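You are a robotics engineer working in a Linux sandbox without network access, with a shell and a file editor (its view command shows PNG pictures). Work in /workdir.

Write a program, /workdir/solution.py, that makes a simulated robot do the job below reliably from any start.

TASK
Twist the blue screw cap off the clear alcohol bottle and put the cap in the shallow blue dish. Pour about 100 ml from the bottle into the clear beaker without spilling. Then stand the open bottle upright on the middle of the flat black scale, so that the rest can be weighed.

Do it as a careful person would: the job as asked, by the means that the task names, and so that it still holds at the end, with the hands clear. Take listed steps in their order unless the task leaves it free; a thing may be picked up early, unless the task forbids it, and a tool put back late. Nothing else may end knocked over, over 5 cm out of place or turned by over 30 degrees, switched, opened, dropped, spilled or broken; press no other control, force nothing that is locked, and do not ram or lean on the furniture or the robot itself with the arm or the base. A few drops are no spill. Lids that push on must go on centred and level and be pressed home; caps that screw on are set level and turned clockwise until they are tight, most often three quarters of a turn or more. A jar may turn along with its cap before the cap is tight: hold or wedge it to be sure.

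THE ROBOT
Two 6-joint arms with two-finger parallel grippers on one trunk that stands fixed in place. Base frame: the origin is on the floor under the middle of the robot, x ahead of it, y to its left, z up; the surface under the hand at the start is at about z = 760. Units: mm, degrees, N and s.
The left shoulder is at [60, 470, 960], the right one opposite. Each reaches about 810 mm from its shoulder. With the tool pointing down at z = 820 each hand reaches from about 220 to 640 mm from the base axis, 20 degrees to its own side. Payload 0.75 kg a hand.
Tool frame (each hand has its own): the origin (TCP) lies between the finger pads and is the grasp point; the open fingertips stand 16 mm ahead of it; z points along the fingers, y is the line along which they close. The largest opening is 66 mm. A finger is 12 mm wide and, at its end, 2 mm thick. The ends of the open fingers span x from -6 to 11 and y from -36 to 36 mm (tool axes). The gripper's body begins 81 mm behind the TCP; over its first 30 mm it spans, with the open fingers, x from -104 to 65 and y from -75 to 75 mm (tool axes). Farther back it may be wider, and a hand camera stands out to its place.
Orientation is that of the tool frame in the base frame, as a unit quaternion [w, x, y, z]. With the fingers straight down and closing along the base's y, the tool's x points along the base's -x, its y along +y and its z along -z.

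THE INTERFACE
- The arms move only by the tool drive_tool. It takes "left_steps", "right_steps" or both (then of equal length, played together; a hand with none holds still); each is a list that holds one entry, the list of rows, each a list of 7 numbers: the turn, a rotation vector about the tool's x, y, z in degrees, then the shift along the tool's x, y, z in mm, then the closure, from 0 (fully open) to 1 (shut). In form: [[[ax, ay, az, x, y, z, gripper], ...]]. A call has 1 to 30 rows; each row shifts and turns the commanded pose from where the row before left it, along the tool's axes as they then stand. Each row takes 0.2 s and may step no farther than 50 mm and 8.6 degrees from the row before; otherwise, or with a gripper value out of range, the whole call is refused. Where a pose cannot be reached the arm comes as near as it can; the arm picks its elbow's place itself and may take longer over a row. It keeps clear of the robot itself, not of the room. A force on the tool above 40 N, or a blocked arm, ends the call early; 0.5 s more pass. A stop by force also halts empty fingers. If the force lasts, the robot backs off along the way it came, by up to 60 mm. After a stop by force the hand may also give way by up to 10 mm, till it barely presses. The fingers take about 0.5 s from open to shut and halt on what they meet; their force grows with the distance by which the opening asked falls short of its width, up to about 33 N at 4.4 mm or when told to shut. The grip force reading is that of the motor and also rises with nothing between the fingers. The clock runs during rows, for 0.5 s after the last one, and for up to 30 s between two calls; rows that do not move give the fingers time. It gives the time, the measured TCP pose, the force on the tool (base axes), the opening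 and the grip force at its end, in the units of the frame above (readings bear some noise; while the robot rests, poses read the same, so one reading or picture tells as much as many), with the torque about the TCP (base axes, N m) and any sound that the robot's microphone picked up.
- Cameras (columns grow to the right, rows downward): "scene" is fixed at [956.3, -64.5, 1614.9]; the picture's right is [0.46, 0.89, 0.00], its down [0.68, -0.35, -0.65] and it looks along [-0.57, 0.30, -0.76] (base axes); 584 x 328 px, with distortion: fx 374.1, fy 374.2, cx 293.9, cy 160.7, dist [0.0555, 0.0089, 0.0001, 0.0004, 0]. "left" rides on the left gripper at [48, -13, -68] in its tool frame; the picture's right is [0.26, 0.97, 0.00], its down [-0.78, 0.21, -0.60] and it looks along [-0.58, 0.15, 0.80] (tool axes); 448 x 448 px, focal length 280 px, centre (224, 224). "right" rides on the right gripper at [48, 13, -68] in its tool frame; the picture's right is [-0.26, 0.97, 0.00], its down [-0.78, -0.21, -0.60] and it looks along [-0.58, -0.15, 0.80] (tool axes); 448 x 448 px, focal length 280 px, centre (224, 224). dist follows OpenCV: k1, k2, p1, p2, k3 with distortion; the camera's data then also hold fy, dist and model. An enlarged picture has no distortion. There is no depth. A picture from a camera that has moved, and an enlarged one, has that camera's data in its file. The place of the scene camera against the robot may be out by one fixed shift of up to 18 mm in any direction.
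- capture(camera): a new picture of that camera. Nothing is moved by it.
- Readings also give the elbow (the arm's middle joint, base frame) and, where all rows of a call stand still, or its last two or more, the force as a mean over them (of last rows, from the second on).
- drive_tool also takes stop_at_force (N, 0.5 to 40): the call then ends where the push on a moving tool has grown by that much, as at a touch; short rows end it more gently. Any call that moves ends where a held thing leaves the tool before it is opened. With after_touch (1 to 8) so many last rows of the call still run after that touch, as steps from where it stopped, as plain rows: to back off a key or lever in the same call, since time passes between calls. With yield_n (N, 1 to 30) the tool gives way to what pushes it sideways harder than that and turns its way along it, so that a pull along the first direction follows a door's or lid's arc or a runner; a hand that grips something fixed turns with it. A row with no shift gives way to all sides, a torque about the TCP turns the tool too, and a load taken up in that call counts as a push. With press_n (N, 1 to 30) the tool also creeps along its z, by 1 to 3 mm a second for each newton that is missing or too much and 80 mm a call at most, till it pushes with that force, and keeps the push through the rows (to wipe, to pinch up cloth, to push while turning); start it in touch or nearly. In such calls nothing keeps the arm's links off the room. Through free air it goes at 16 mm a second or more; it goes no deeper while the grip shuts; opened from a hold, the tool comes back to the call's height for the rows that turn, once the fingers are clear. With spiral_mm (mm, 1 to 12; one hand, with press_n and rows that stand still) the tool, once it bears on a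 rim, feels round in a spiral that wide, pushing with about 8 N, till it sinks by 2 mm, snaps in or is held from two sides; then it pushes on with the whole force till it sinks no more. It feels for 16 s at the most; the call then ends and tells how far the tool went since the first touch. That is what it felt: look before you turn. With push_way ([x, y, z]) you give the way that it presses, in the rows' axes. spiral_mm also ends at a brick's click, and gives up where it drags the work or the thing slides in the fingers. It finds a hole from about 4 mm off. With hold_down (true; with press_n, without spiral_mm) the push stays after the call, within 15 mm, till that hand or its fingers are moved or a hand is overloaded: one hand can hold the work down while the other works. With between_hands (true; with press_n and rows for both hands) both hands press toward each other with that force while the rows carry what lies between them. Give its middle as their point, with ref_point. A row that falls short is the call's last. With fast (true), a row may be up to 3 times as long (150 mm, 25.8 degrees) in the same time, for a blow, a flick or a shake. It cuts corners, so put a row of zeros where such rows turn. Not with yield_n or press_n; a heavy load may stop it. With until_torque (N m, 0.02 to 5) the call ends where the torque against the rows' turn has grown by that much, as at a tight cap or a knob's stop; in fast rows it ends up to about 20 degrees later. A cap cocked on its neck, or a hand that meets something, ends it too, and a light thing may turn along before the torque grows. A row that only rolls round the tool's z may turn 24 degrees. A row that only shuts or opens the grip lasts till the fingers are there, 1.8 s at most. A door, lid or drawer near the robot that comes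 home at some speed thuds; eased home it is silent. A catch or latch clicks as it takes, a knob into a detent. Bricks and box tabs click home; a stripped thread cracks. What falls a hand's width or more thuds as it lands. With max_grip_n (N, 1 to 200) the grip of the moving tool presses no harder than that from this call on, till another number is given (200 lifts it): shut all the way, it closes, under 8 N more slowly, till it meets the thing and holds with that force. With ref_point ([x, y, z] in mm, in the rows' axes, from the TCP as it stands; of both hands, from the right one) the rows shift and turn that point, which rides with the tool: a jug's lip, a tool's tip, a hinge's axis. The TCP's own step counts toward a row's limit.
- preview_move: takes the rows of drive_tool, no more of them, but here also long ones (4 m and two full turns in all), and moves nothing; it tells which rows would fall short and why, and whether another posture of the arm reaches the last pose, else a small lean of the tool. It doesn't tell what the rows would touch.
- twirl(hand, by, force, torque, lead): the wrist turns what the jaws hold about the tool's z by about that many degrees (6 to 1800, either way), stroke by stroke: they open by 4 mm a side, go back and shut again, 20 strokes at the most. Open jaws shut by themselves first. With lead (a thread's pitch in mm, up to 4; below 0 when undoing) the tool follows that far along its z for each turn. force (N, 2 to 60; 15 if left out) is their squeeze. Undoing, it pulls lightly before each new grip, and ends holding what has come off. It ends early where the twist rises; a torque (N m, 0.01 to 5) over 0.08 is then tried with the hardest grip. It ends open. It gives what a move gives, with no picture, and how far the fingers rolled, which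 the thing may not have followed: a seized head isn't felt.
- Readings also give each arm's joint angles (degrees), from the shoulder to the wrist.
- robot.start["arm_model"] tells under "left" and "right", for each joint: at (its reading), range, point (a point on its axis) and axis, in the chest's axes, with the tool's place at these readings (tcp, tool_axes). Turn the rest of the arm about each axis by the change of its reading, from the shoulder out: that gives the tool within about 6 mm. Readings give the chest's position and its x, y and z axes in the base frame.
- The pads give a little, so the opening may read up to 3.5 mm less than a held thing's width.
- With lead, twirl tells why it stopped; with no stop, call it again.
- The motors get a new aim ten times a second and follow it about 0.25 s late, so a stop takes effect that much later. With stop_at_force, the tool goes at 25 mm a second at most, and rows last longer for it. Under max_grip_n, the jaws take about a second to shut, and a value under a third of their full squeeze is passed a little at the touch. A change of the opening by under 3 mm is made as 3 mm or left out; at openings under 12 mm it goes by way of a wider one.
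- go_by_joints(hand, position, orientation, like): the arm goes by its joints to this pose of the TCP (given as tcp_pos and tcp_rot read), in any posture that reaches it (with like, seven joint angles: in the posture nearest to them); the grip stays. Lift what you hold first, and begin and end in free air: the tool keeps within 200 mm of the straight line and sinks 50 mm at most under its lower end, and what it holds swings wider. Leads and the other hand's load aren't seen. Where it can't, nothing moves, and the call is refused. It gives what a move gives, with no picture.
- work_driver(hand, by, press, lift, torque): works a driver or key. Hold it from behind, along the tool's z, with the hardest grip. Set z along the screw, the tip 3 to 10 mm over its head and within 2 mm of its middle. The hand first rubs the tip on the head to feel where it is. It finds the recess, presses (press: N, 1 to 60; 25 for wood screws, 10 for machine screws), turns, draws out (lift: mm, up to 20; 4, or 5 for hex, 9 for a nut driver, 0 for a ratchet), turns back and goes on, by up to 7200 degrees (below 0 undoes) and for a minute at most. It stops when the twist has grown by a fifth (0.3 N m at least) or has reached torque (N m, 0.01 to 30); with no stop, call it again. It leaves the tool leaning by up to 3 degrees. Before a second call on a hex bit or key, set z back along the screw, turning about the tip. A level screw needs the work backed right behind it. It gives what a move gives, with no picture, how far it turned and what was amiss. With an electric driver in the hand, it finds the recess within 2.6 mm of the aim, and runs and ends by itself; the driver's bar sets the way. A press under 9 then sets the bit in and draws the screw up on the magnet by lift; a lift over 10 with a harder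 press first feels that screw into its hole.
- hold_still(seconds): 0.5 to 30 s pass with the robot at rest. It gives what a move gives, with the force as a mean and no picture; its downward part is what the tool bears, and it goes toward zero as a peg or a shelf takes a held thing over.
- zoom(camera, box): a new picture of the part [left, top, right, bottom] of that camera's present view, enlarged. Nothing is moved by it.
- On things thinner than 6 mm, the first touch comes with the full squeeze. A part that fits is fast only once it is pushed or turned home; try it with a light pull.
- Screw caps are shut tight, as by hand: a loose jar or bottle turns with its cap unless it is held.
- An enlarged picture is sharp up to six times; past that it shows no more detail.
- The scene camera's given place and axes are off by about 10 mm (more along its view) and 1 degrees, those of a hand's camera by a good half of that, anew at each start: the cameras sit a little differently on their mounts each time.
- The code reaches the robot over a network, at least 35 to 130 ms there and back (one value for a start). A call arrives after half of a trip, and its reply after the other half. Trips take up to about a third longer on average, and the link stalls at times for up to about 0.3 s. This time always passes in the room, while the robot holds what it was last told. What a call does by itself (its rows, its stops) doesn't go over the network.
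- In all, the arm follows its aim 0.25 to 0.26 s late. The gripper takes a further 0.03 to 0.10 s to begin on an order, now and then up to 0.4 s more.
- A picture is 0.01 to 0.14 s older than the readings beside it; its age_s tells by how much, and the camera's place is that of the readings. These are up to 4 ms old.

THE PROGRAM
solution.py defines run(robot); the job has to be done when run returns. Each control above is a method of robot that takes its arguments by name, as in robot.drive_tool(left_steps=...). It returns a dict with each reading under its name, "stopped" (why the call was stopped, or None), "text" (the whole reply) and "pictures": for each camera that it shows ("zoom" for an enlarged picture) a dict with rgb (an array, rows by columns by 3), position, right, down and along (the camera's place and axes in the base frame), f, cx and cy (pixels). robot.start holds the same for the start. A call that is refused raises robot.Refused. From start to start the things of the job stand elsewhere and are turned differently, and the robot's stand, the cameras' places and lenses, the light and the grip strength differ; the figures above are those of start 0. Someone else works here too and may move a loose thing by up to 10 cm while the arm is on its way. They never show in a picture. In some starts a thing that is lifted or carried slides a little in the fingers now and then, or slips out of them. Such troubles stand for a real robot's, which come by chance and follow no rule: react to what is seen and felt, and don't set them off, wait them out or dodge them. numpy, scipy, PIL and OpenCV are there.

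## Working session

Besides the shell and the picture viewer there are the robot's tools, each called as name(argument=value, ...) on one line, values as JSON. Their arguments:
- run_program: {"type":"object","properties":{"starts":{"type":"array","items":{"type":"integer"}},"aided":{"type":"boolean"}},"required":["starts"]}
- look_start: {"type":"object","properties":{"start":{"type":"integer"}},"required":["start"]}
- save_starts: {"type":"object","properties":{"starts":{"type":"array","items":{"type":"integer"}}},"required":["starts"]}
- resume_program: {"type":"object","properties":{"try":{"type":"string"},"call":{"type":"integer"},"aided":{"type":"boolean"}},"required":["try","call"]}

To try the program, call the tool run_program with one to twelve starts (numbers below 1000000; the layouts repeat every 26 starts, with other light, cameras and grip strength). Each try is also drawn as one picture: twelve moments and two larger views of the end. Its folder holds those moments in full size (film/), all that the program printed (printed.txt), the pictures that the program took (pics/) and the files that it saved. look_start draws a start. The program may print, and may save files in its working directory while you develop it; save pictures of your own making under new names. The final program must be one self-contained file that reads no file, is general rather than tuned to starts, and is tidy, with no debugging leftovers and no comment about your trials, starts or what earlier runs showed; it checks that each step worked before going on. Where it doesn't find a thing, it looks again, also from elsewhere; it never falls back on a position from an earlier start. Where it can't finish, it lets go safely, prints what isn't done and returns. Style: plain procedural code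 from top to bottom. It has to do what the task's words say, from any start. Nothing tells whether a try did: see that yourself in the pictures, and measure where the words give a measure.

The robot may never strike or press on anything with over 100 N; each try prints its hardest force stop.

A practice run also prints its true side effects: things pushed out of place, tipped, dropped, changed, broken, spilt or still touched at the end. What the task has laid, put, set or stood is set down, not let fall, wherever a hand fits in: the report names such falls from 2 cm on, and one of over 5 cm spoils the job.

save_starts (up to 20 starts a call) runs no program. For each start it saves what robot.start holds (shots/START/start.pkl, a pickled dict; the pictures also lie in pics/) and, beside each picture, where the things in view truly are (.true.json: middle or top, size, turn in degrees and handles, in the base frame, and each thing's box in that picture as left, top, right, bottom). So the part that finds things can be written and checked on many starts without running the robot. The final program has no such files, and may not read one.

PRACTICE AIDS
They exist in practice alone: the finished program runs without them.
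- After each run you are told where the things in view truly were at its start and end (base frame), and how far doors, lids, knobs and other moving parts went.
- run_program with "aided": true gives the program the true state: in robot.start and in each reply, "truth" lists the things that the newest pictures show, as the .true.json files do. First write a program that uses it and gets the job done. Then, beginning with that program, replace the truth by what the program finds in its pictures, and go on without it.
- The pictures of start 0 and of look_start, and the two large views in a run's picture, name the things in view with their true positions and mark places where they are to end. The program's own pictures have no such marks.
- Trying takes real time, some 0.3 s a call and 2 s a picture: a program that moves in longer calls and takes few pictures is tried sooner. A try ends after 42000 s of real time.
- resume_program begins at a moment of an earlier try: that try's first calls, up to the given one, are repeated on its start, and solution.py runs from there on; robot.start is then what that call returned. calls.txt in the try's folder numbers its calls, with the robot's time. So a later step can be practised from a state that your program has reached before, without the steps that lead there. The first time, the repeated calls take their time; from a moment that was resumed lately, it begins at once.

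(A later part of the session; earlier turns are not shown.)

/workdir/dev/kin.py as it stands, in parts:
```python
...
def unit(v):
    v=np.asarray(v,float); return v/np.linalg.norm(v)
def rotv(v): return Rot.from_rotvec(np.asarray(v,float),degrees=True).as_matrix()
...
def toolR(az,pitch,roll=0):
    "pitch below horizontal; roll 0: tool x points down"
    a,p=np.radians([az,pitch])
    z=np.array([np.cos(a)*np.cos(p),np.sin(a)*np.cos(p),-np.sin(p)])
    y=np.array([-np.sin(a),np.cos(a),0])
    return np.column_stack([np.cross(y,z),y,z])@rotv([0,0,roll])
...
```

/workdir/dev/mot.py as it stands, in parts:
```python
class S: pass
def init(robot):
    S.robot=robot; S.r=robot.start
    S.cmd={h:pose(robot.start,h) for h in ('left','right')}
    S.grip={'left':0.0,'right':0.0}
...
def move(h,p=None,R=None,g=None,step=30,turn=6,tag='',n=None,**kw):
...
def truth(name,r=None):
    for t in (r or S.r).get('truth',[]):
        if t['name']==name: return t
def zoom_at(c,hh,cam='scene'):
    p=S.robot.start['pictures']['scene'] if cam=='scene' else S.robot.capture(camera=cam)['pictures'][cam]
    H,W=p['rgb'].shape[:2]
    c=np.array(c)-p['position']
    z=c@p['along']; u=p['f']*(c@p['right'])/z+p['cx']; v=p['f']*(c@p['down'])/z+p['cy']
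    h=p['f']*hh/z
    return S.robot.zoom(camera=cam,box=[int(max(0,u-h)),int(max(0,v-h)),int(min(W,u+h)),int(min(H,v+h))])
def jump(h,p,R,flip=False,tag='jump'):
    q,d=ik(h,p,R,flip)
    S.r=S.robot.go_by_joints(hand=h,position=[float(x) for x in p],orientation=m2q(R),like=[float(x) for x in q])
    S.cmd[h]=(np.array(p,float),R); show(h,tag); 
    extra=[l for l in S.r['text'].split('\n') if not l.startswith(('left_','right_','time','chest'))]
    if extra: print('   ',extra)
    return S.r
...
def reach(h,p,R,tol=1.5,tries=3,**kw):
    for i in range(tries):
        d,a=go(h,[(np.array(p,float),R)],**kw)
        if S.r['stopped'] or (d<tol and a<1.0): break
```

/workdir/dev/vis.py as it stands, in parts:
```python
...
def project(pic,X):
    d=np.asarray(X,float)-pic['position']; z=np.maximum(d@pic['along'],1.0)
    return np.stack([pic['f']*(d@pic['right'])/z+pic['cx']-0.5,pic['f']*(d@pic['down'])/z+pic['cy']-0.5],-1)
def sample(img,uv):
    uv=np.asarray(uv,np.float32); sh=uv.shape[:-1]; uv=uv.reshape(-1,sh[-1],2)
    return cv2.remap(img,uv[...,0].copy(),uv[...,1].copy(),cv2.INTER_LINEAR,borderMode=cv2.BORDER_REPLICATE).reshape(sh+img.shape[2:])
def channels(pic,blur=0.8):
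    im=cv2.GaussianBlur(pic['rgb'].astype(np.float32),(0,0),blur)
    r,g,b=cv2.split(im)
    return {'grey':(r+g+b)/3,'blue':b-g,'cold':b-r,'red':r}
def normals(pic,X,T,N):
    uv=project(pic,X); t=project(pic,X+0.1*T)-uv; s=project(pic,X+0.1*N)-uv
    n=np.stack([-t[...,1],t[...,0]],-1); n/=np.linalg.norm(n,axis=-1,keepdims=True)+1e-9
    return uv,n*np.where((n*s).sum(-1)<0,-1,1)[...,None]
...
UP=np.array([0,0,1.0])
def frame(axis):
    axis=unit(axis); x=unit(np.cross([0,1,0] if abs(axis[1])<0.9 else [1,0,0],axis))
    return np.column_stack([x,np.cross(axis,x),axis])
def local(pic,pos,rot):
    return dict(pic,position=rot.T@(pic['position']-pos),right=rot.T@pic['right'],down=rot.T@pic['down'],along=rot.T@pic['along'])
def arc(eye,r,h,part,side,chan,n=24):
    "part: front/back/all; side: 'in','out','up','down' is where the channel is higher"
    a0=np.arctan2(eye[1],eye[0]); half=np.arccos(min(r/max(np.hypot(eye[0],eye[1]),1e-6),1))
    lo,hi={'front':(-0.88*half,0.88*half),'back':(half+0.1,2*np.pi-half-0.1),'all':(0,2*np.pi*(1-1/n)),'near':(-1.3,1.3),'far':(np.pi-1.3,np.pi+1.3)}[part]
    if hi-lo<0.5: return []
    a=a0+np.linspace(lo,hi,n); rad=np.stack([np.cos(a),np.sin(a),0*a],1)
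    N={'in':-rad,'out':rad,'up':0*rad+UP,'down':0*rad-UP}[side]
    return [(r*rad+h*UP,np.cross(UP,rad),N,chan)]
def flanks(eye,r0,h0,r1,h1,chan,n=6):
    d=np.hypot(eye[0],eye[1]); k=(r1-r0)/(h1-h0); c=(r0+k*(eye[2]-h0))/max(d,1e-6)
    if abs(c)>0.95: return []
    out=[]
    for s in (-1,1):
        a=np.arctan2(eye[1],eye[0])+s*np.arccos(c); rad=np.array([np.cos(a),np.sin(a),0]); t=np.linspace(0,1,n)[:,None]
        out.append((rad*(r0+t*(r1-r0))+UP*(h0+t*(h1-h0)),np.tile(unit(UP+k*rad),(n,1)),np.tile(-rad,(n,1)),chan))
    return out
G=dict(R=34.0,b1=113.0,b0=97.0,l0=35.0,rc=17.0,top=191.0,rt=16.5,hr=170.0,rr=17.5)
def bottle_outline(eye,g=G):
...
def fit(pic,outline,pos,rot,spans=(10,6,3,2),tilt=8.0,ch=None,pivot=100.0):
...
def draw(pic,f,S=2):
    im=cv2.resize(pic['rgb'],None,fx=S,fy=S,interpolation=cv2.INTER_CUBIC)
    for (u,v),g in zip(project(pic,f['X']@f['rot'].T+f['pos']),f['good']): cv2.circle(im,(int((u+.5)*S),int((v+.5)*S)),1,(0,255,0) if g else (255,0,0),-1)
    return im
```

View /tmp/a.png

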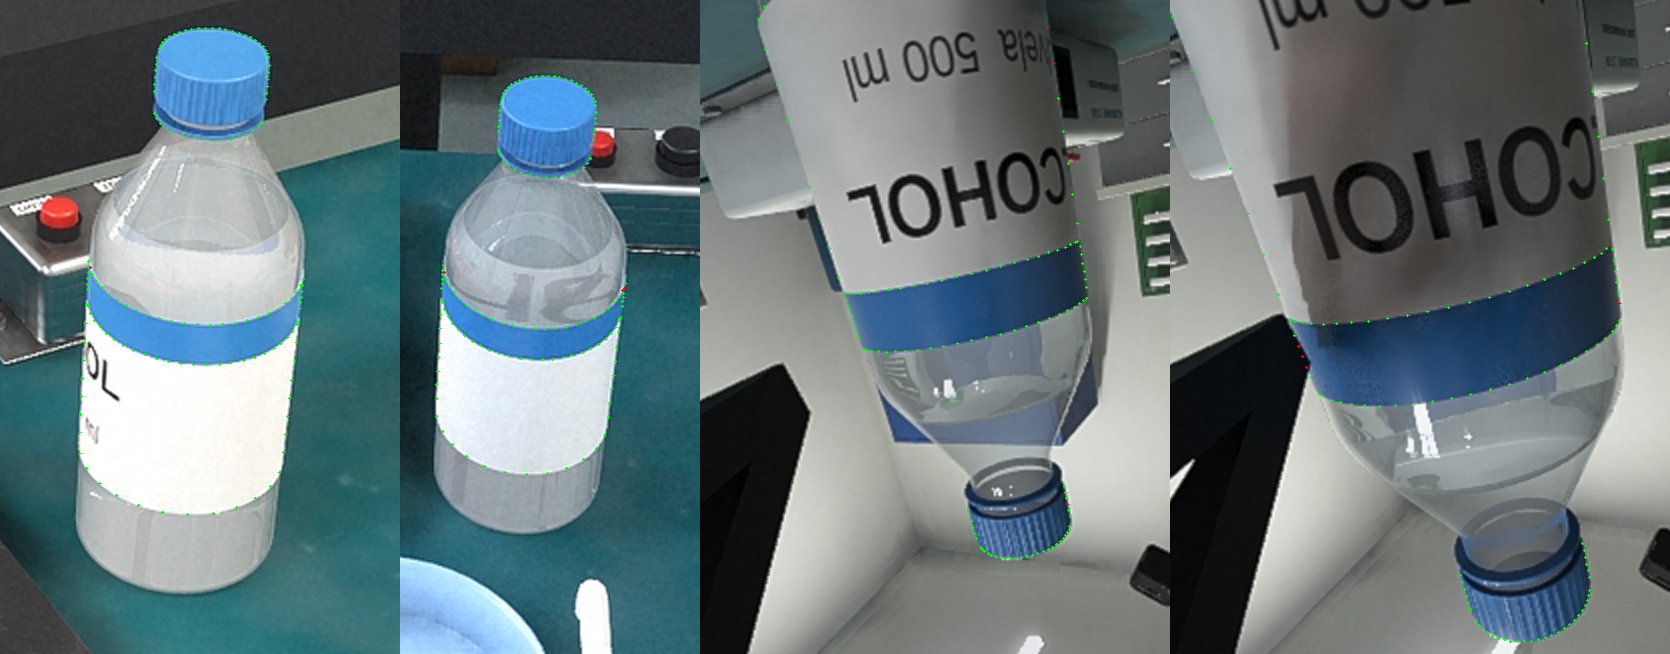

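```bash
cd /workdir; python3 - <<'E'
s=open('/workdir/dev/vis.py').read()
s=s.replace("G=dict(R=34.0,b1=113.0,b0=97.0,l0=35.0,rc=17.0,top=191.0,rt=16.5,hr=170.0,rr=17.5)","G=dict(R=34.0,b1=115.0,b0=99.7,l0=39.1,rc=16.9,top=191.0,rt=16.45,hr=170.9,rr=16.7)")
s+='''
def gradients(pic,blur):
    out={}
    for k,c in channels(pic,blur).items():
        g=np.dstack([cv2.Sobel(c,cv2.CV_32F,1,0),cv2.Sobel(c,cv2.CV_32F,0,1)])*blur/8
        out[k]=g/np.sqrt((g**2).sum(2,keepdims=True)+1.5**2)
    return out
def score(pic,grad,outline,pos,rot,shifts):
    c=local(pic,pos,rot); total=0; count=0; H,W=pic['rgb'].shape[:2]
    for X,T,N,name in outline(c['position']):
        _,n=normals(c,X,T,N); uv=project(c,X[None]+(shifts@rot)[:,None])
        g=(sample(grad[name.strip('~')],uv)*n).sum(-1)
        inside=(uv>0).all(-1)&(uv[...,0]<W)&(uv[...,1]<H)
        total=total+((np.abs(g)-0.3 if name[0]=='~' else g)*inside).sum(1); count+=len(X)
    return total/count
def locate(pic,outline,pos,rot,wide=40,deep=30,tilt=8.0,height=100.0,keep=4):
    mid=pos+rot[:,2]*height; view=frame(mid-pic['position']); dist=np.linalg.norm(mid-pic['position'])
    px=dist/pic['f']; step=max(3*px,wide/25); a=np.arange(-wide,wide+.1,step)
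    shifts=np.stack(np.meshgrid(a,a,np.linspace(-deep,deep,5)),-1).reshape(-1,3)@view.T
    sc=score(pic,gradients(pic,0.7*step/px),outline,pos,rot,shifts); ch=channels(pic); fits=[]; k=step/px
    for _ in range(keep):
        i=np.argmax(sc); fits.append(fit(pic,outline,pos+shifts[i],rot,(4*k,2.5*k,1.5*k,3,2),tilt,ch,height))
        sc[np.linalg.norm(shifts-shifts[i],axis=1)<4*step]=-9
    return max(fits,key=lambda f:f['share'])
def finger_outline(eye,w=66.0):
    out=[]
    for s in (-1,1):
        P=lambda x,y,z:np.array([x,s*(w/2+y),z])
        for a,b,n,k in ((P(4.9,1.93,16),P(10.22,12.71,-10),[1,s*.3,0.3],20),(P(4.9,0.05,16),P(-4.9,0,16),[0,-s,0.3],8),(P(-4.9,0,16),P(-17.94,3.54,-20),[0,-s,0],20)):
            t=np.linspace(.12,.88,k)[:,None]; out.append((a+t*(b-a),np.tile(unit(b-a),(k,1)),np.tile(np.array(n,float),(k,1)),'grey'))
    return out
def tool_of(pic,h):
    s=1 if h=='right' else -1
    al=unit([-0.5769,-s*0.1531,0.8024]); ri=unit([-s*0.256,0.9667,0]); ri=unit(ri-al*(ri@al))
    R=Rot.from_matrix(np.column_stack([pic['right'],pic['down'],pic['along']])@np.array([ri,np.cross(al,ri),al])).as_matrix()
    return pic['position']-R@[47.5,s*12.6,-68.1],R
def cap_outline(eye,g=G):
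    o=flanks(eye,g['rc'],177,g['rc'],189,'blue',10)
    if eye[2]>g['top']: o+=arc(eye,g['rt'],g['top'],'back','in','blue',30)+arc(eye,g['rr'],g['hr'],'front','in','blue',24)
    else: o+=arc(eye,g['rt'],g['top'],'front','down','blue',30)+arc(eye,g['rr'],g['hr'],'back','in','blue',24)
    return o
'''
open('/workdir/dev/vis.py','w').write(s)
E
cat > dev/act.py <<'E'
OFF={'left':np.zeros(3),'right':np.zeros(3)}
CNT=[0]
def save(pic,f,tag):
    CNT[0]+=1; cv2.imwrite(f'fit_{CNT[0]:02d}_{tag}.png',draw(pic,f)[:,:,::-1])
def snap(h):
    r=S.robot.capture(camera=h); pic=r['pictures'][h]; S.truth=r.get('truth')
    p,R=tool_of(pic,h); pic['position']=pic['position']+R@OFF[h]; pic['tool']=(p,R); return pic
def calibrate(h):
    OFF[h]=np.zeros(3); pic=snap(h); p,R=pic['tool']
    f=locate(pic,finger_outline,p,R,15,8,0.01,0.0); OFF[h]=-R.T@(f['pos']-p)
    print('calib',h,OFF[h],f['share']); save(pic,f,'fing')
def see(h,outline,pos,rot,tag,**kw):
    pic=snap(h); f=locate(pic,outline,pos,rot,**kw); p,R=pic['tool']; save(pic,f,tag)
    print(f"  see {tag} share={f['share']:.2f}/{f['seen']:.2f} pos={f['pos']} axis={f['rot'][:2,2]*57.3} top in tool={R.T@(f['pos']+191*f['rot'][:,2]-p)}")
    return f
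def tilt_to(a,b):
    w=np.cross(a,b); return rotv(np.degrees(np.arcsin(min(np.linalg.norm(w),1)))*w/max(np.linalg.norm(w),1e-9))
def tru(tag=''):
    r=S.robot.capture(camera='scene') if not S.r.get('truth') else S.r
    print('   truth',tag,[(n,t['centre'],t['yaw'],t['tilt']) for n in ('alcohol bottle','lid') for t in [truth(n,r)] if t])
def grip_body(b,hg=108,deep=10,pitch=4):
    h='right'; az=np.degrees(np.arctan2(b[1]+470,b[0]-60)); R0=toolR(az,pitch); fw=toolR(az,0)[:,2]
    jump(h,b-fw*110+UP*240,R0,True)
    calibrate(h)
    reach(h,b-fw*110+UP*150,R0,tries=1)
    f=see(h,bottle_outline,b,np.eye(3),'b1')
    R=tilt_to(UP,f['rot'][:,2])@R0
    reach(h,f['pos']+f['rot'][:,2]*160-fw*65,R,tries=2)
    f=see(h,bottle_outline,f['pos'],f['rot'],'b2',wide=15,deep=10)
    up=f['rot'][:,2]; R=tilt_to(UP,up)@R0; fw=tilt_to(UP,up)@fw
    reach(h,f['pos']+up*162+fw*deep,R,tries=2)
    f=see(h,cap_outline,f['pos'],f['rot'],'b3',wide=12,deep=8,tilt=0.05,height=180)
    reach(h,f['pos']+up*145+fw*deep,R,tries=3,tol=1)
    f=see(h,cap_outline,f['pos'],f['rot'],'b4',wide=8,deep=6,tilt=0.05,height=180)
    reach(h,f['pos']+up*hg+fw*deep,R,tries=2,step=6); tru()
    f=see(h,bottle_outline,f['pos'],f['rot'],'b5',wide=6,deep=4,tilt=1)
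    move(h,g=1,n=1,tag='shut'); tru()
    return f
E
cat > dev/e5.py <<'E'
def run(robot):
    init(robot)
    b=np.array(truth('alcohol bottle')['centre']); b[2]=760
    jump('left',[420,450,1200],toolR(-5,25)); calibrate('left')
    grip_body(b)
    h='left'; az=np.degrees(np.arctan2(b[1]-470,b[0]-60)); R0=toolR(az,90); fw=toolR(az,0)[:,2]
    jump(h,b+UP*290-fw*60,R0)
    f=see(h,bottle_outline,b,np.eye(3),'c1',height=150)
    up=f['rot'][:,2]; R=tilt_to(UP,up)@R0
    reach(h,f['pos']+up*235,R,tries=2)
    f=see(h,cap_outline,f['pos'],f['rot'],'c2',wide=15,deep=10,tilt=0.05,height=180)
    reach(h,f['pos']+up*205,R,tries=2)
    f=see(h,cap_outline,f['pos'],f['rot'],'c3',wide=8,deep=6,tilt=0.05,height=180)
    reach(h,f['pos']+up*191,R,tries=3,tol=1)
    f=see(h,cap_outline,f['pos'],f['rot'],'c4',wide=8,deep=6,tilt=0.05,height=180)
    zoom_at(b+UP*180,120)
E
cat > mk.sh <<'E'
cat dev/kin.py dev/mot.py dev/vis.py dev/act.py "$@" > solution.py
E
sh mk.sh dev/e5.py
```

```text
(no output)
```

run_program(starts=[10], aided=true)

```text
start 10: the program ran to its end; ended at 29 s after 33 calls; force stops 0; side effects: bottle is still touched; picture: runs/013_start10/film.png
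truly, at the start (base frame, mm): alcohol bottle middle [348.0, 111.0, 854.0], turned -62.0 degrees; spare dish top [553.0, 20.0, 764.0], turned -90.0 degrees; lab beaker middle [531.0, -111.0, 807.0], turned 8.0 degrees; bench scale pan top [376.0, -70.0, 778.0], turned -90.0 degrees; lid middle [348.0, 111.0, 943.0], turned -62.0 degrees; count button middle [253.0, 148.0, 810.0], slid to -0.0 (shut 0.0, open 6.0); zero button middle [253.0, 108.0, 808.0], slid to -0.0 (shut 0.0, open 4.0); bench scale tare button middle [272.0, -125.0, 779.0], slid to -0.0 (shut 0.0, open 2.0); test button middle [430.0, 285.0, 828.0], slid to -0.0 (shut 0.0, open 4.0); bench scale middle [358.0, -70.0, 769.0], turned -90.0 degrees; tester hood middle [536.0, 340.0, 862.0], turned to -0.0 degrees (shut 0.0, open 100.0); tester power switch middle [430.0, 400.0, 825.0], turned to 0.0 degrees (shut 0.0, open 24.0); lens cleaning brush middle [500.0, -225.0, 776.0], turned 2.0 degrees; greased lens barrel middle [442.0, -420.0, 872.0], turned -136.0 degrees; spare blue dish middle [553.0, 20.0, 772.0], turned -90.0 degrees; greased lens barrel middle [487.0, -410.0, 872.0], turned 155.0 degrees
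truly, at the end (base frame, mm): alcohol bottle middle [348.0, 112.0, 854.0], turned -61.0 degrees; spare dish top [553.0, 20.0, 764.0], turned -90.0 degrees; lab beaker middle [531.0, -111.0, 807.0], turned 8.0 degrees; bench scale pan top [376.0, -70.0, 778.0], turned -90.0 degrees; lid middle [347.0, 112.0, 944.0], turned -61.0 degrees; test button middle [430.0, 285.0, 828.0], slid to -0.0 (shut 0.0, open 4.0); bench scale middle [358.0, -70.0, 769.0], turned -90.0 degrees; spare blue dish middle [553.0, 20.0, 772.0], turned -90.0 degrees; bench scale tare button middle [272.0, -125.0, 779.0], slid to -0.0 (shut 0.0, open 2.0); tester hood middle [536.0, 340.0, 862.0], turned to -0.0 degrees (shut 0.0, open 100.0); tester power switch middle [430.0, 400.0, 825.0], turned to 0.0 degrees (shut 0.0, open 24.0); alcohol pump middle [704.0, 80.0, 918.0], slid to -0.0 (shut 0.0, open 13.0); alcohol dispenser middle [730.0, 80.0, 823.0], turned -90.0 degrees; lens cleaning brush middle [500.0, -225.0, 776.0], turned 2.0 degrees; grease pump middle [701.0, -80.0, 938.0], slid to -0.0 (shut 0.0, open 13.0); grease dispenser middle [730.0, -80.0, 833.0], turned -90.0 degrees
truly, parts that move: count button slides from 0 (shut) to 6 (open) mm: -0 at the start, -0 to -0 on the way, -0 at the end; zero button slides from 0 (shut) to 4 (open) mm: -0 at the start, -0 to -0 on the way, -0 at the end; bench scale tare button slides from 0 (shut) to 2 (open) mm: -0 at the start, -0 to -0 on the way, -0 at the end; test button slides from 0 (shut) to 4 (open) mm: -0 at the start, -0 to -0 on the way, -0 at the end; tester hood turns from 0 (shut) to 100 (open) degrees: -0 at the start, -0 to -0 on the way, -0 at the end; tester power switch turns from 0 (shut) to 24 (open) degrees: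 0 at the start, 0 to 0 on the way, 0 at the end; grease pump slides from 0 (shut) to 13 (open) mm: -0 at the start, -0 to -0 on the way, -0 at the end; alcohol pump slides from 0 (shut) to 13 (open) mm: -0 at the start, -0 to -0 on the way, -0 at the end
1 -8.1] w=66.0 q=[ 63  43  94  -2 -45   4] 
go       t=15.2 r p=[355.  112.1 911.4] miss=[-0.6  0.3 -1.3] [-0.1 -0.1  0.1] F=[ 7.7 13.9 -9.1] w=66.0 q=[ 63  43  94  -2 -45   4] 
  see b4 share=0.76/1.00 pos=[347.  109.4 767.1] axis=[ 2. -3.] top in tool=[-45.9  -2.5 -13.7]
go       t=17.3 r p=[358.3 112.  879.2] miss=[ 3.1 -0.8  4. ] [ 0.  -0.6 -0.1] F=[ -3.6 -10.4   9.9] w=66.0 q=[ 63  48  92  -1 -48   4] 
go       t=18.1 r p=[358.3 111.6 875.8] miss=[ 3.1 -1.2  0.6] [ 0.3 -0.2 -0.4] F=[-1.7 -6.7  7.9] w=66.0 q=[ 63  48  92  -1 -49   4] 
   truth  [('alcohol bottle', [348.0, 111.0, 854.0], -62.0, 0), ('lid', [348.0, 111.0, 943.0], -62.0, 0)]
  see b5 share=0.68/0.81 pos=[347.  106.  765.8] axis=[ 2.5 -2.4] top in tool=[-80.1   0.4 -16.1]
shut       t=19.9 r p=[358.7 111.5 874.7] dp=[ 2.7 -3.7 -6. ] dw=[-0.9  0.3 -0.4] F=[-4.  -9.2  8.5] T=[-0.38, 0.16, -0.04] w=60.7 gf=32.9 q=[62.6, 48.6, 0.0, 92.2, -1.1, -48.8, 3.9] 
   truth  [('alcohol bottle', [347.0, 111.0, 854.0], -62.0, 0), ('lid', [346.0, 112.0, 944.0], -62.0, 0)]
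jump       t=21.8 l p=[ 309.9  159.7 1045. ] dp=[-0.6  1.9 -5. ] dw=[ 0.2  0.5 -0.1] F=[-9.9 12.6 -8.7] T=[-0.35, -0.22, -0.05] w=66.0 gf=0.0 q=[51.1, 7.9, 0.0, 82.9, 0.2, 89.7, -0.3] 
  see c1 share=0.64/1.00 pos=[366.  110.3 761.3] axis=[-4.2 -1.6] top in tool=[-70.2  -0.1  92.5]
go       t=23.7 l p=[351.2 102.9 992.3] miss=[ 2.4 -1.  -3.3] [ 0.1 -0.   0. ] F=[-11.7  14.6  -4. ] w=66.0 q=[53 22 74 -4 84  3] 
go       t=24.5 l p=[349.6 102.8 992.2] miss=[ 0.8 -1.1 -3.4] [0.  0.1 0. ] F=[ 13.6 -16.4   3. ] w=66.0 q=[54 21 74 -4 84  3] 
  see c2 share=0.95/1.00 pos=[365.  109.8 762. ] axis=[-4.2 -1.6] top in tool=[ 1.  -0.2 40.1]
go       t=25.6 l p=[351.9 104.1 968.7] miss=[ 1.8 -0.1  2.4] [-0.4 -0.2  0.3] F=[ 2.3 -2.3  6.6] w=66.0 q=[53 22 78 -4 79  3] 
go       t=26.4 l p=[349.7 104.3 964.2] miss=[-0.4  0.1 -2.1] [-0.1 -0.2  0.3] F=[ 2.8 -3.4  6.4] w=66.0 q=[54 22 79 -5 78  3] 
  see c3 share=0.86/1.00 pos=[363.7 108.7 760.7] axis=[-4.2 -1.6] top in tool=[-0.3 -1.1 13. ]
go       t=27.3 l p=[350.6 101.6 953.3] miss=[ 0.9 -1.9  2.2] [-0.3 -0.5 -0.4] F=[ 2.2 -2.3  6.1] w=66.0 q=[54 22 80 -5 76  3] 
go       t=28.2 l p=[346.8 104.1 949.6] miss=[-2.9  0.6 -1.5] [0.1 0.5 0.2] F=[-1.4  2.4  2.2] w=66.0 q=[54 22 80 -4 76  3] 
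go       t=28.9 l p=[348.  106.  948.2] miss=[-1.7  2.5 -2.9] [0.8 0.3 0.1] F=[-8.5 11.2 -1.3] w=66.0 q=[54 23 80 -5 77  3] 
  see c4 share=0.73/1.00 pos=[363.  108.4 760.3] axis=[-4.2 -1.6] top in tool=[-2.9 -0.4 -2.5]
```

```bash
cd /workdir; ls; ls dev runs; cat mk.sh; cat dev/kin.py dev/mot.py
```

```text
dev
lay.py
mk.sh
mont.py
pics
runs
shots
solution.py
start0
dev:
act.py
e1.py
e2.py
e3.py
e4.py
e5.py
kin.py
mot.py
vis.py
vis0.py

runs:
003_start9
004_start2
004_start5
005_start21
006_start10
007_start10
008_start10
009_start10
010_start10
011_start11
012_start11
013_start10
cat dev/kin.py dev/mot.py dev/vis.py dev/act.py "$@" > solution.py
import numpy as np, cv2, pickle
from scipy.spatial.transform import Rotation as Rot
np.set_printoptions(precision=1, suppress=True, linewidth=170)
def unit(v):
    v=np.asarray(v,float); return v/np.linalg.norm(v)
def rotv(v): return Rot.from_rotvec(np.asarray(v,float),degrees=True).as_matrix()
def logr(R): return Rot.from_matrix(R).as_rotvec(degrees=True)
def q2m(q): return Rot.from_quat([q[1],q[2],q[3],q[0]]).as_matrix()
def m2q(R):
    x,y,z,w=Rot.from_matrix(R).as_quat(); return [float(w),float(x),float(y),float(z)]
def toolR(az,pitch,roll=0):
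    "pitch below horizontal; roll 0: tool x points down"
    a,p=np.radians([az,pitch])
    z=np.array([np.cos(a)*np.cos(p),np.sin(a)*np.cos(p),-np.sin(p)])
    y=np.array([-np.sin(a),np.cos(a),0])
    return np.column_stack([np.cross(y,z),y,z])@rotv([0,0,roll])
def fk(model,q,chest=np.array([0,0,960.])):
    R=np.eye(3);t=np.zeros(3);pts=[]
    for i in range(7):
        p=np.array(model['point'][i]);pts.append(R@p+t+chest)
        ax=np.array(model['axis'][i])
        if not ax.any(): continue
        Ri=rotv(unit(ax)*(q[i]-model['at'][i]))
        t=R@(p-Ri@p)+t;R=R@Ri
    return R@np.array(model['tcp'])+t+chest,R@np.array(model['tool_axes']).T,pts
def pose(r,h): return np.array(r[h+'_tcp_pos'],float),q2m(r[h+'_tcp_rot'])
SH={'left':np.array([60.,470,960]),'right':np.array([60.,-470,960])}
LIM=np.array([[-175,175],[-104,70],[0,0],[2,178],[-175,175],[-105,126],[-175,175]],float)
def ik(h,p,R,flip=False):
    "returns joints (flip: wrist pitch negative) and the wrist's distance"
    w=np.asarray(p,float)-199.7*R[:,2]-SH[h]
    q1=np.arctan2(w[1],w[0]); rr=np.hypot(w[0],w[1]); d=np.linalg.norm(w)
    a=np.hypot(59.5,300); off=np.arctan2(59.5,300)
    c=np.clip((d*d-a*a-300**2)/(2*a*300),-1,1); e=np.arccos(c)
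    up=np.arctan2(rr,w[2])-np.arctan2(300*np.sin(e),a+300*np.cos(e))
    q2=up-off; q3=e+off
    M=(rotv([0,0,np.degrees(q1)])@rotv([0,np.degrees(q2+q3),0])).T@R
    s=-1 if flip else 1
    q5=s*np.arccos(np.clip(M[2,2],-1,1)); q4=np.arctan2(s*M[1,2],s*M[0,2]); q6=np.arctan2(s*M[2,1],-s*M[2,0])
    m=-1 if h=='left' else 1
    return np.degrees([m*q1,q2,0,q3,m*q4,q5,m*q6]),d
def fk0(h,q):
    m=-1 if h=='left' else 1
    A=rotv([0,0,m*q[0]]); B=A@rotv([0,q[1],0]); C=B@rotv([0,q[3],0])
    R=C@rotv([0,0,m*q[4]])@rotv([0,q[5],0])@rotv([0,0,m*q[6]])
    return SH[h]+B@[59.5,0,300]+C@[0,0,300]+199.7*R[:,2],R
def margin(h,p,R,flip):
    q,d=ik(h,p,R,flip)
    m=np.minimum(q-LIM[:,0],LIM[:,1]-q); m[2]=99
    return min(m.min(),(605-d)/2)
class S: pass
def init(robot):
    S.robot=robot; S.r=robot.start
    S.cmd={h:pose(robot.start,h) for h in ('left','right')}
    S.grip={'left':0.0,'right':0.0}
def rows_to(h,p,R,g,step=30,turn=6,n=None):
    p0,R0=S.cmd[h]
    w=logr(R0.T@R)
    n=n or max(1,int(np.ceil(max(np.linalg.norm(p-p0)/step,np.linalg.norm(w)/turn))))
    rows=[]
    for i in range(n):
        Ri=R0@rotv(w*i/n)
        rows.append([*map(float,w/n),*map(float,Ri.T@(p-p0)/n),float(g)])
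    return rows
def show(h,tag=''):
    r=S.r;p,R=pose(r,h)
    print(f"{tag:10s} t={r['time']} {h[0]} p={p} dp={p-S.cmd[h][0]} dw={logr(R@S.cmd[h][1].T)} F={np.array(r[h+'_force'])} T={r[h+'_torque']} w={r[h+'_gripper_width']} gf={r[h+'_finger_force']} q={r[h+'_joint angles']} {r['stopped'] or ''}")
def move(h,p=None,R=None,g=None,step=30,turn=6,tag='',n=None,**kw):
    p=S.cmd[h][0] if p is None else np.array(p,float); R=S.cmd[h][1] if R is None else R
    if g is not None: S.grip[h]=g
    rows=rows_to(h,p,R,S.grip[h],step,turn,n)
    for i in range(0,len(rows),30):
        S.r=S.robot.drive_tool(**{h+'_steps':[rows[i:i+30]]},**kw)
        if S.r['stopped']: break
    S.cmd[h]=(p,R)
    show(h,tag)
    extra=[l for l in S.r['text'].split('\n') if not l.startswith(('left_','right_','time','chest')) and 'joints allow' not in l]
    if extra: print('   ',extra)
    if S.r['stopped'] or any('short' in l for l in extra): S.cmd[h]=pose(S.r,h)
    return S.r
def truth(name,r=None):
    for t in (r or S.r).get('truth',[]):
        if t['name']==name: return t
def zoom_at(c,hh,cam='scene'):
    p=S.robot.start['pictures']['scene'] if cam=='scene' else S.robot.capture(camera=cam)['pictures'][cam]
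    H,W=p['rgb'].shape[:2]
    c=np.array(c)-p['position']
    z=c@p['along']; u=p['f']*(c@p['right'])/z+p['cx']; v=p['f']*(c@p['down'])/z+p['cy']
    h=p['f']*hh/z
    return S.robot.zoom(camera=cam,box=[int(max(0,u-h)),int(max(0,v-h)),int(min(W,u+h)),int(min(H,v+h))])
def jump(h,p,R,flip=False,tag='jump'):
    q,d=ik(h,p,R,flip)
    S.r=S.robot.go_by_joints(hand=h,position=[float(x) for x in p],orientation=m2q(R),like=[float(x) for x in q])
    S.cmd[h]=(np.array(p,float),R); show(h,tag); 
    extra=[l for l in S.r['text'].split('\n') if not l.startswith(('left_','right_','time','chest'))]
    if extra: print('   ',extra)
    return S.r
def settle(h,p,n=3,tol=1.0,tag='settle'):
    for i in range(n):
        e=np.array(p)-pose(S.r,h)[0]
        if np.linalg.norm(e)<tol: break
        move(h,S.cmd[h][0]+e,tag=tag)
def rel(h,d,w=(0,0,0),**kw):
    p,R=S.cmd[h]; return move(h,p+R@np.array(d,float),R@rotv(w),**kw)
def relb(h,d,w=(0,0,0),**kw):
    p,R=S.cmd[h]; return move(h,p+np.array(d,float),rotv(w)@R,**kw)
def tb(cam='scene'):
    r=S.robot.capture(camera=cam)
    print('   ',[(n,t['centre'],t['yaw'],t['tilt']) for n in ('alcohol bottle','lid') for t in [truth(n,r)] if t])
    return r
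EDGE0=np.array([[0.2,2.2,0,0.75,0.3,0.7,0.3],[-0.2,0.0,0,-0.1,-0.3,-0.15,-0.3]])
def qnow(h): return np.array(S.r[h+'_joint angles'],float)
def go(h,path,g=None,step=15,turn=4,learn=True,tag='go',**kw):
    "path: list of (p,R) read poses to pass; dead band compensated"
    if not hasattr(S,'edge'): S.edge={k:EDGE0.copy() for k in SH}
    if g is not None: S.grip[h]=g
    p0,R0=pose(S.r,h); q=qnow(h); flip=q[5]<0
    qs=[]
    for p,R in path:
        w=logr(R0.T@R); n=max(1,int(np.ceil(max(np.linalg.norm(p-p0)/step,np.linalg.norm(w)/turn))))
        for i in range(1,n+1): qs.append(ik(h,p0+(p-p0)*i/n,R0@rotv(w*i/n),flip)[0])
        p0,R0=p,R
    qc=ik(h,*S.cmd[h],flip)[0]; held=ik(h,*pose(S.r,h),flip)[0]; way=np.zeros(7); rows=[]; E=S.edge[h]
    for qd in qs:
        d=qd-held; mv=np.abs(d)>0.08
        way[mv]=np.sign(d[mv]); held[mv]=qd[mv]
        qc=np.where(mv,qd-np.where(way>0,E[1],E[0]),qc)
        P,RR=fk0(h,qc); rows+=rows_to(h,P,RR,S.grip[h],45,8); S.cmd[h]=(P,RR)
    for i in range(0,len(rows),30):
        S.r=S.robot.drive_tool(**{h+'_steps':[rows[i:i+30]]},**kw)
        if S.r['stopped']: break
    err=ik(h,*pose(S.r,h),flip)[0]-qc
    if learn and not S.r['stopped']:
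        E[1][way>0]=err[way>0]; E[0][way<0]=err[way<0]
    p,R=pose(S.r,h); r=S.r
    print(f"{tag:8s} t={r['time']} {h[0]} p={p} miss={p-p0} {logr(R@R0.T)} F={np.array(r[h+'_force'])} w={r[h+'_gripper_width']} q={qnow(h)[[0,1,3,4,5,6]].round().astype(int)} {r['stopped'] or ''}")
    extra=[l for l in S.r['text'].split('\n') if not l.startswith(('left_','right_','time','chest')) and 'joints allow' not in l]
    if extra: print('   ',extra)
    if S.r['stopped'] or any('short' in l for l in extra): S.cmd[h]=pose(S.r,h)
    return np.linalg.norm(p-p0),np.linalg.norm(logr(R@R0.T))
def reach(h,p,R,tol=1.5,tries=3,**kw):
    for i in range(tries):
        d,a=go(h,[(np.array(p,float),R)],**kw)
        if S.r['stopped'] or (d<tol and a<1.0): break
```

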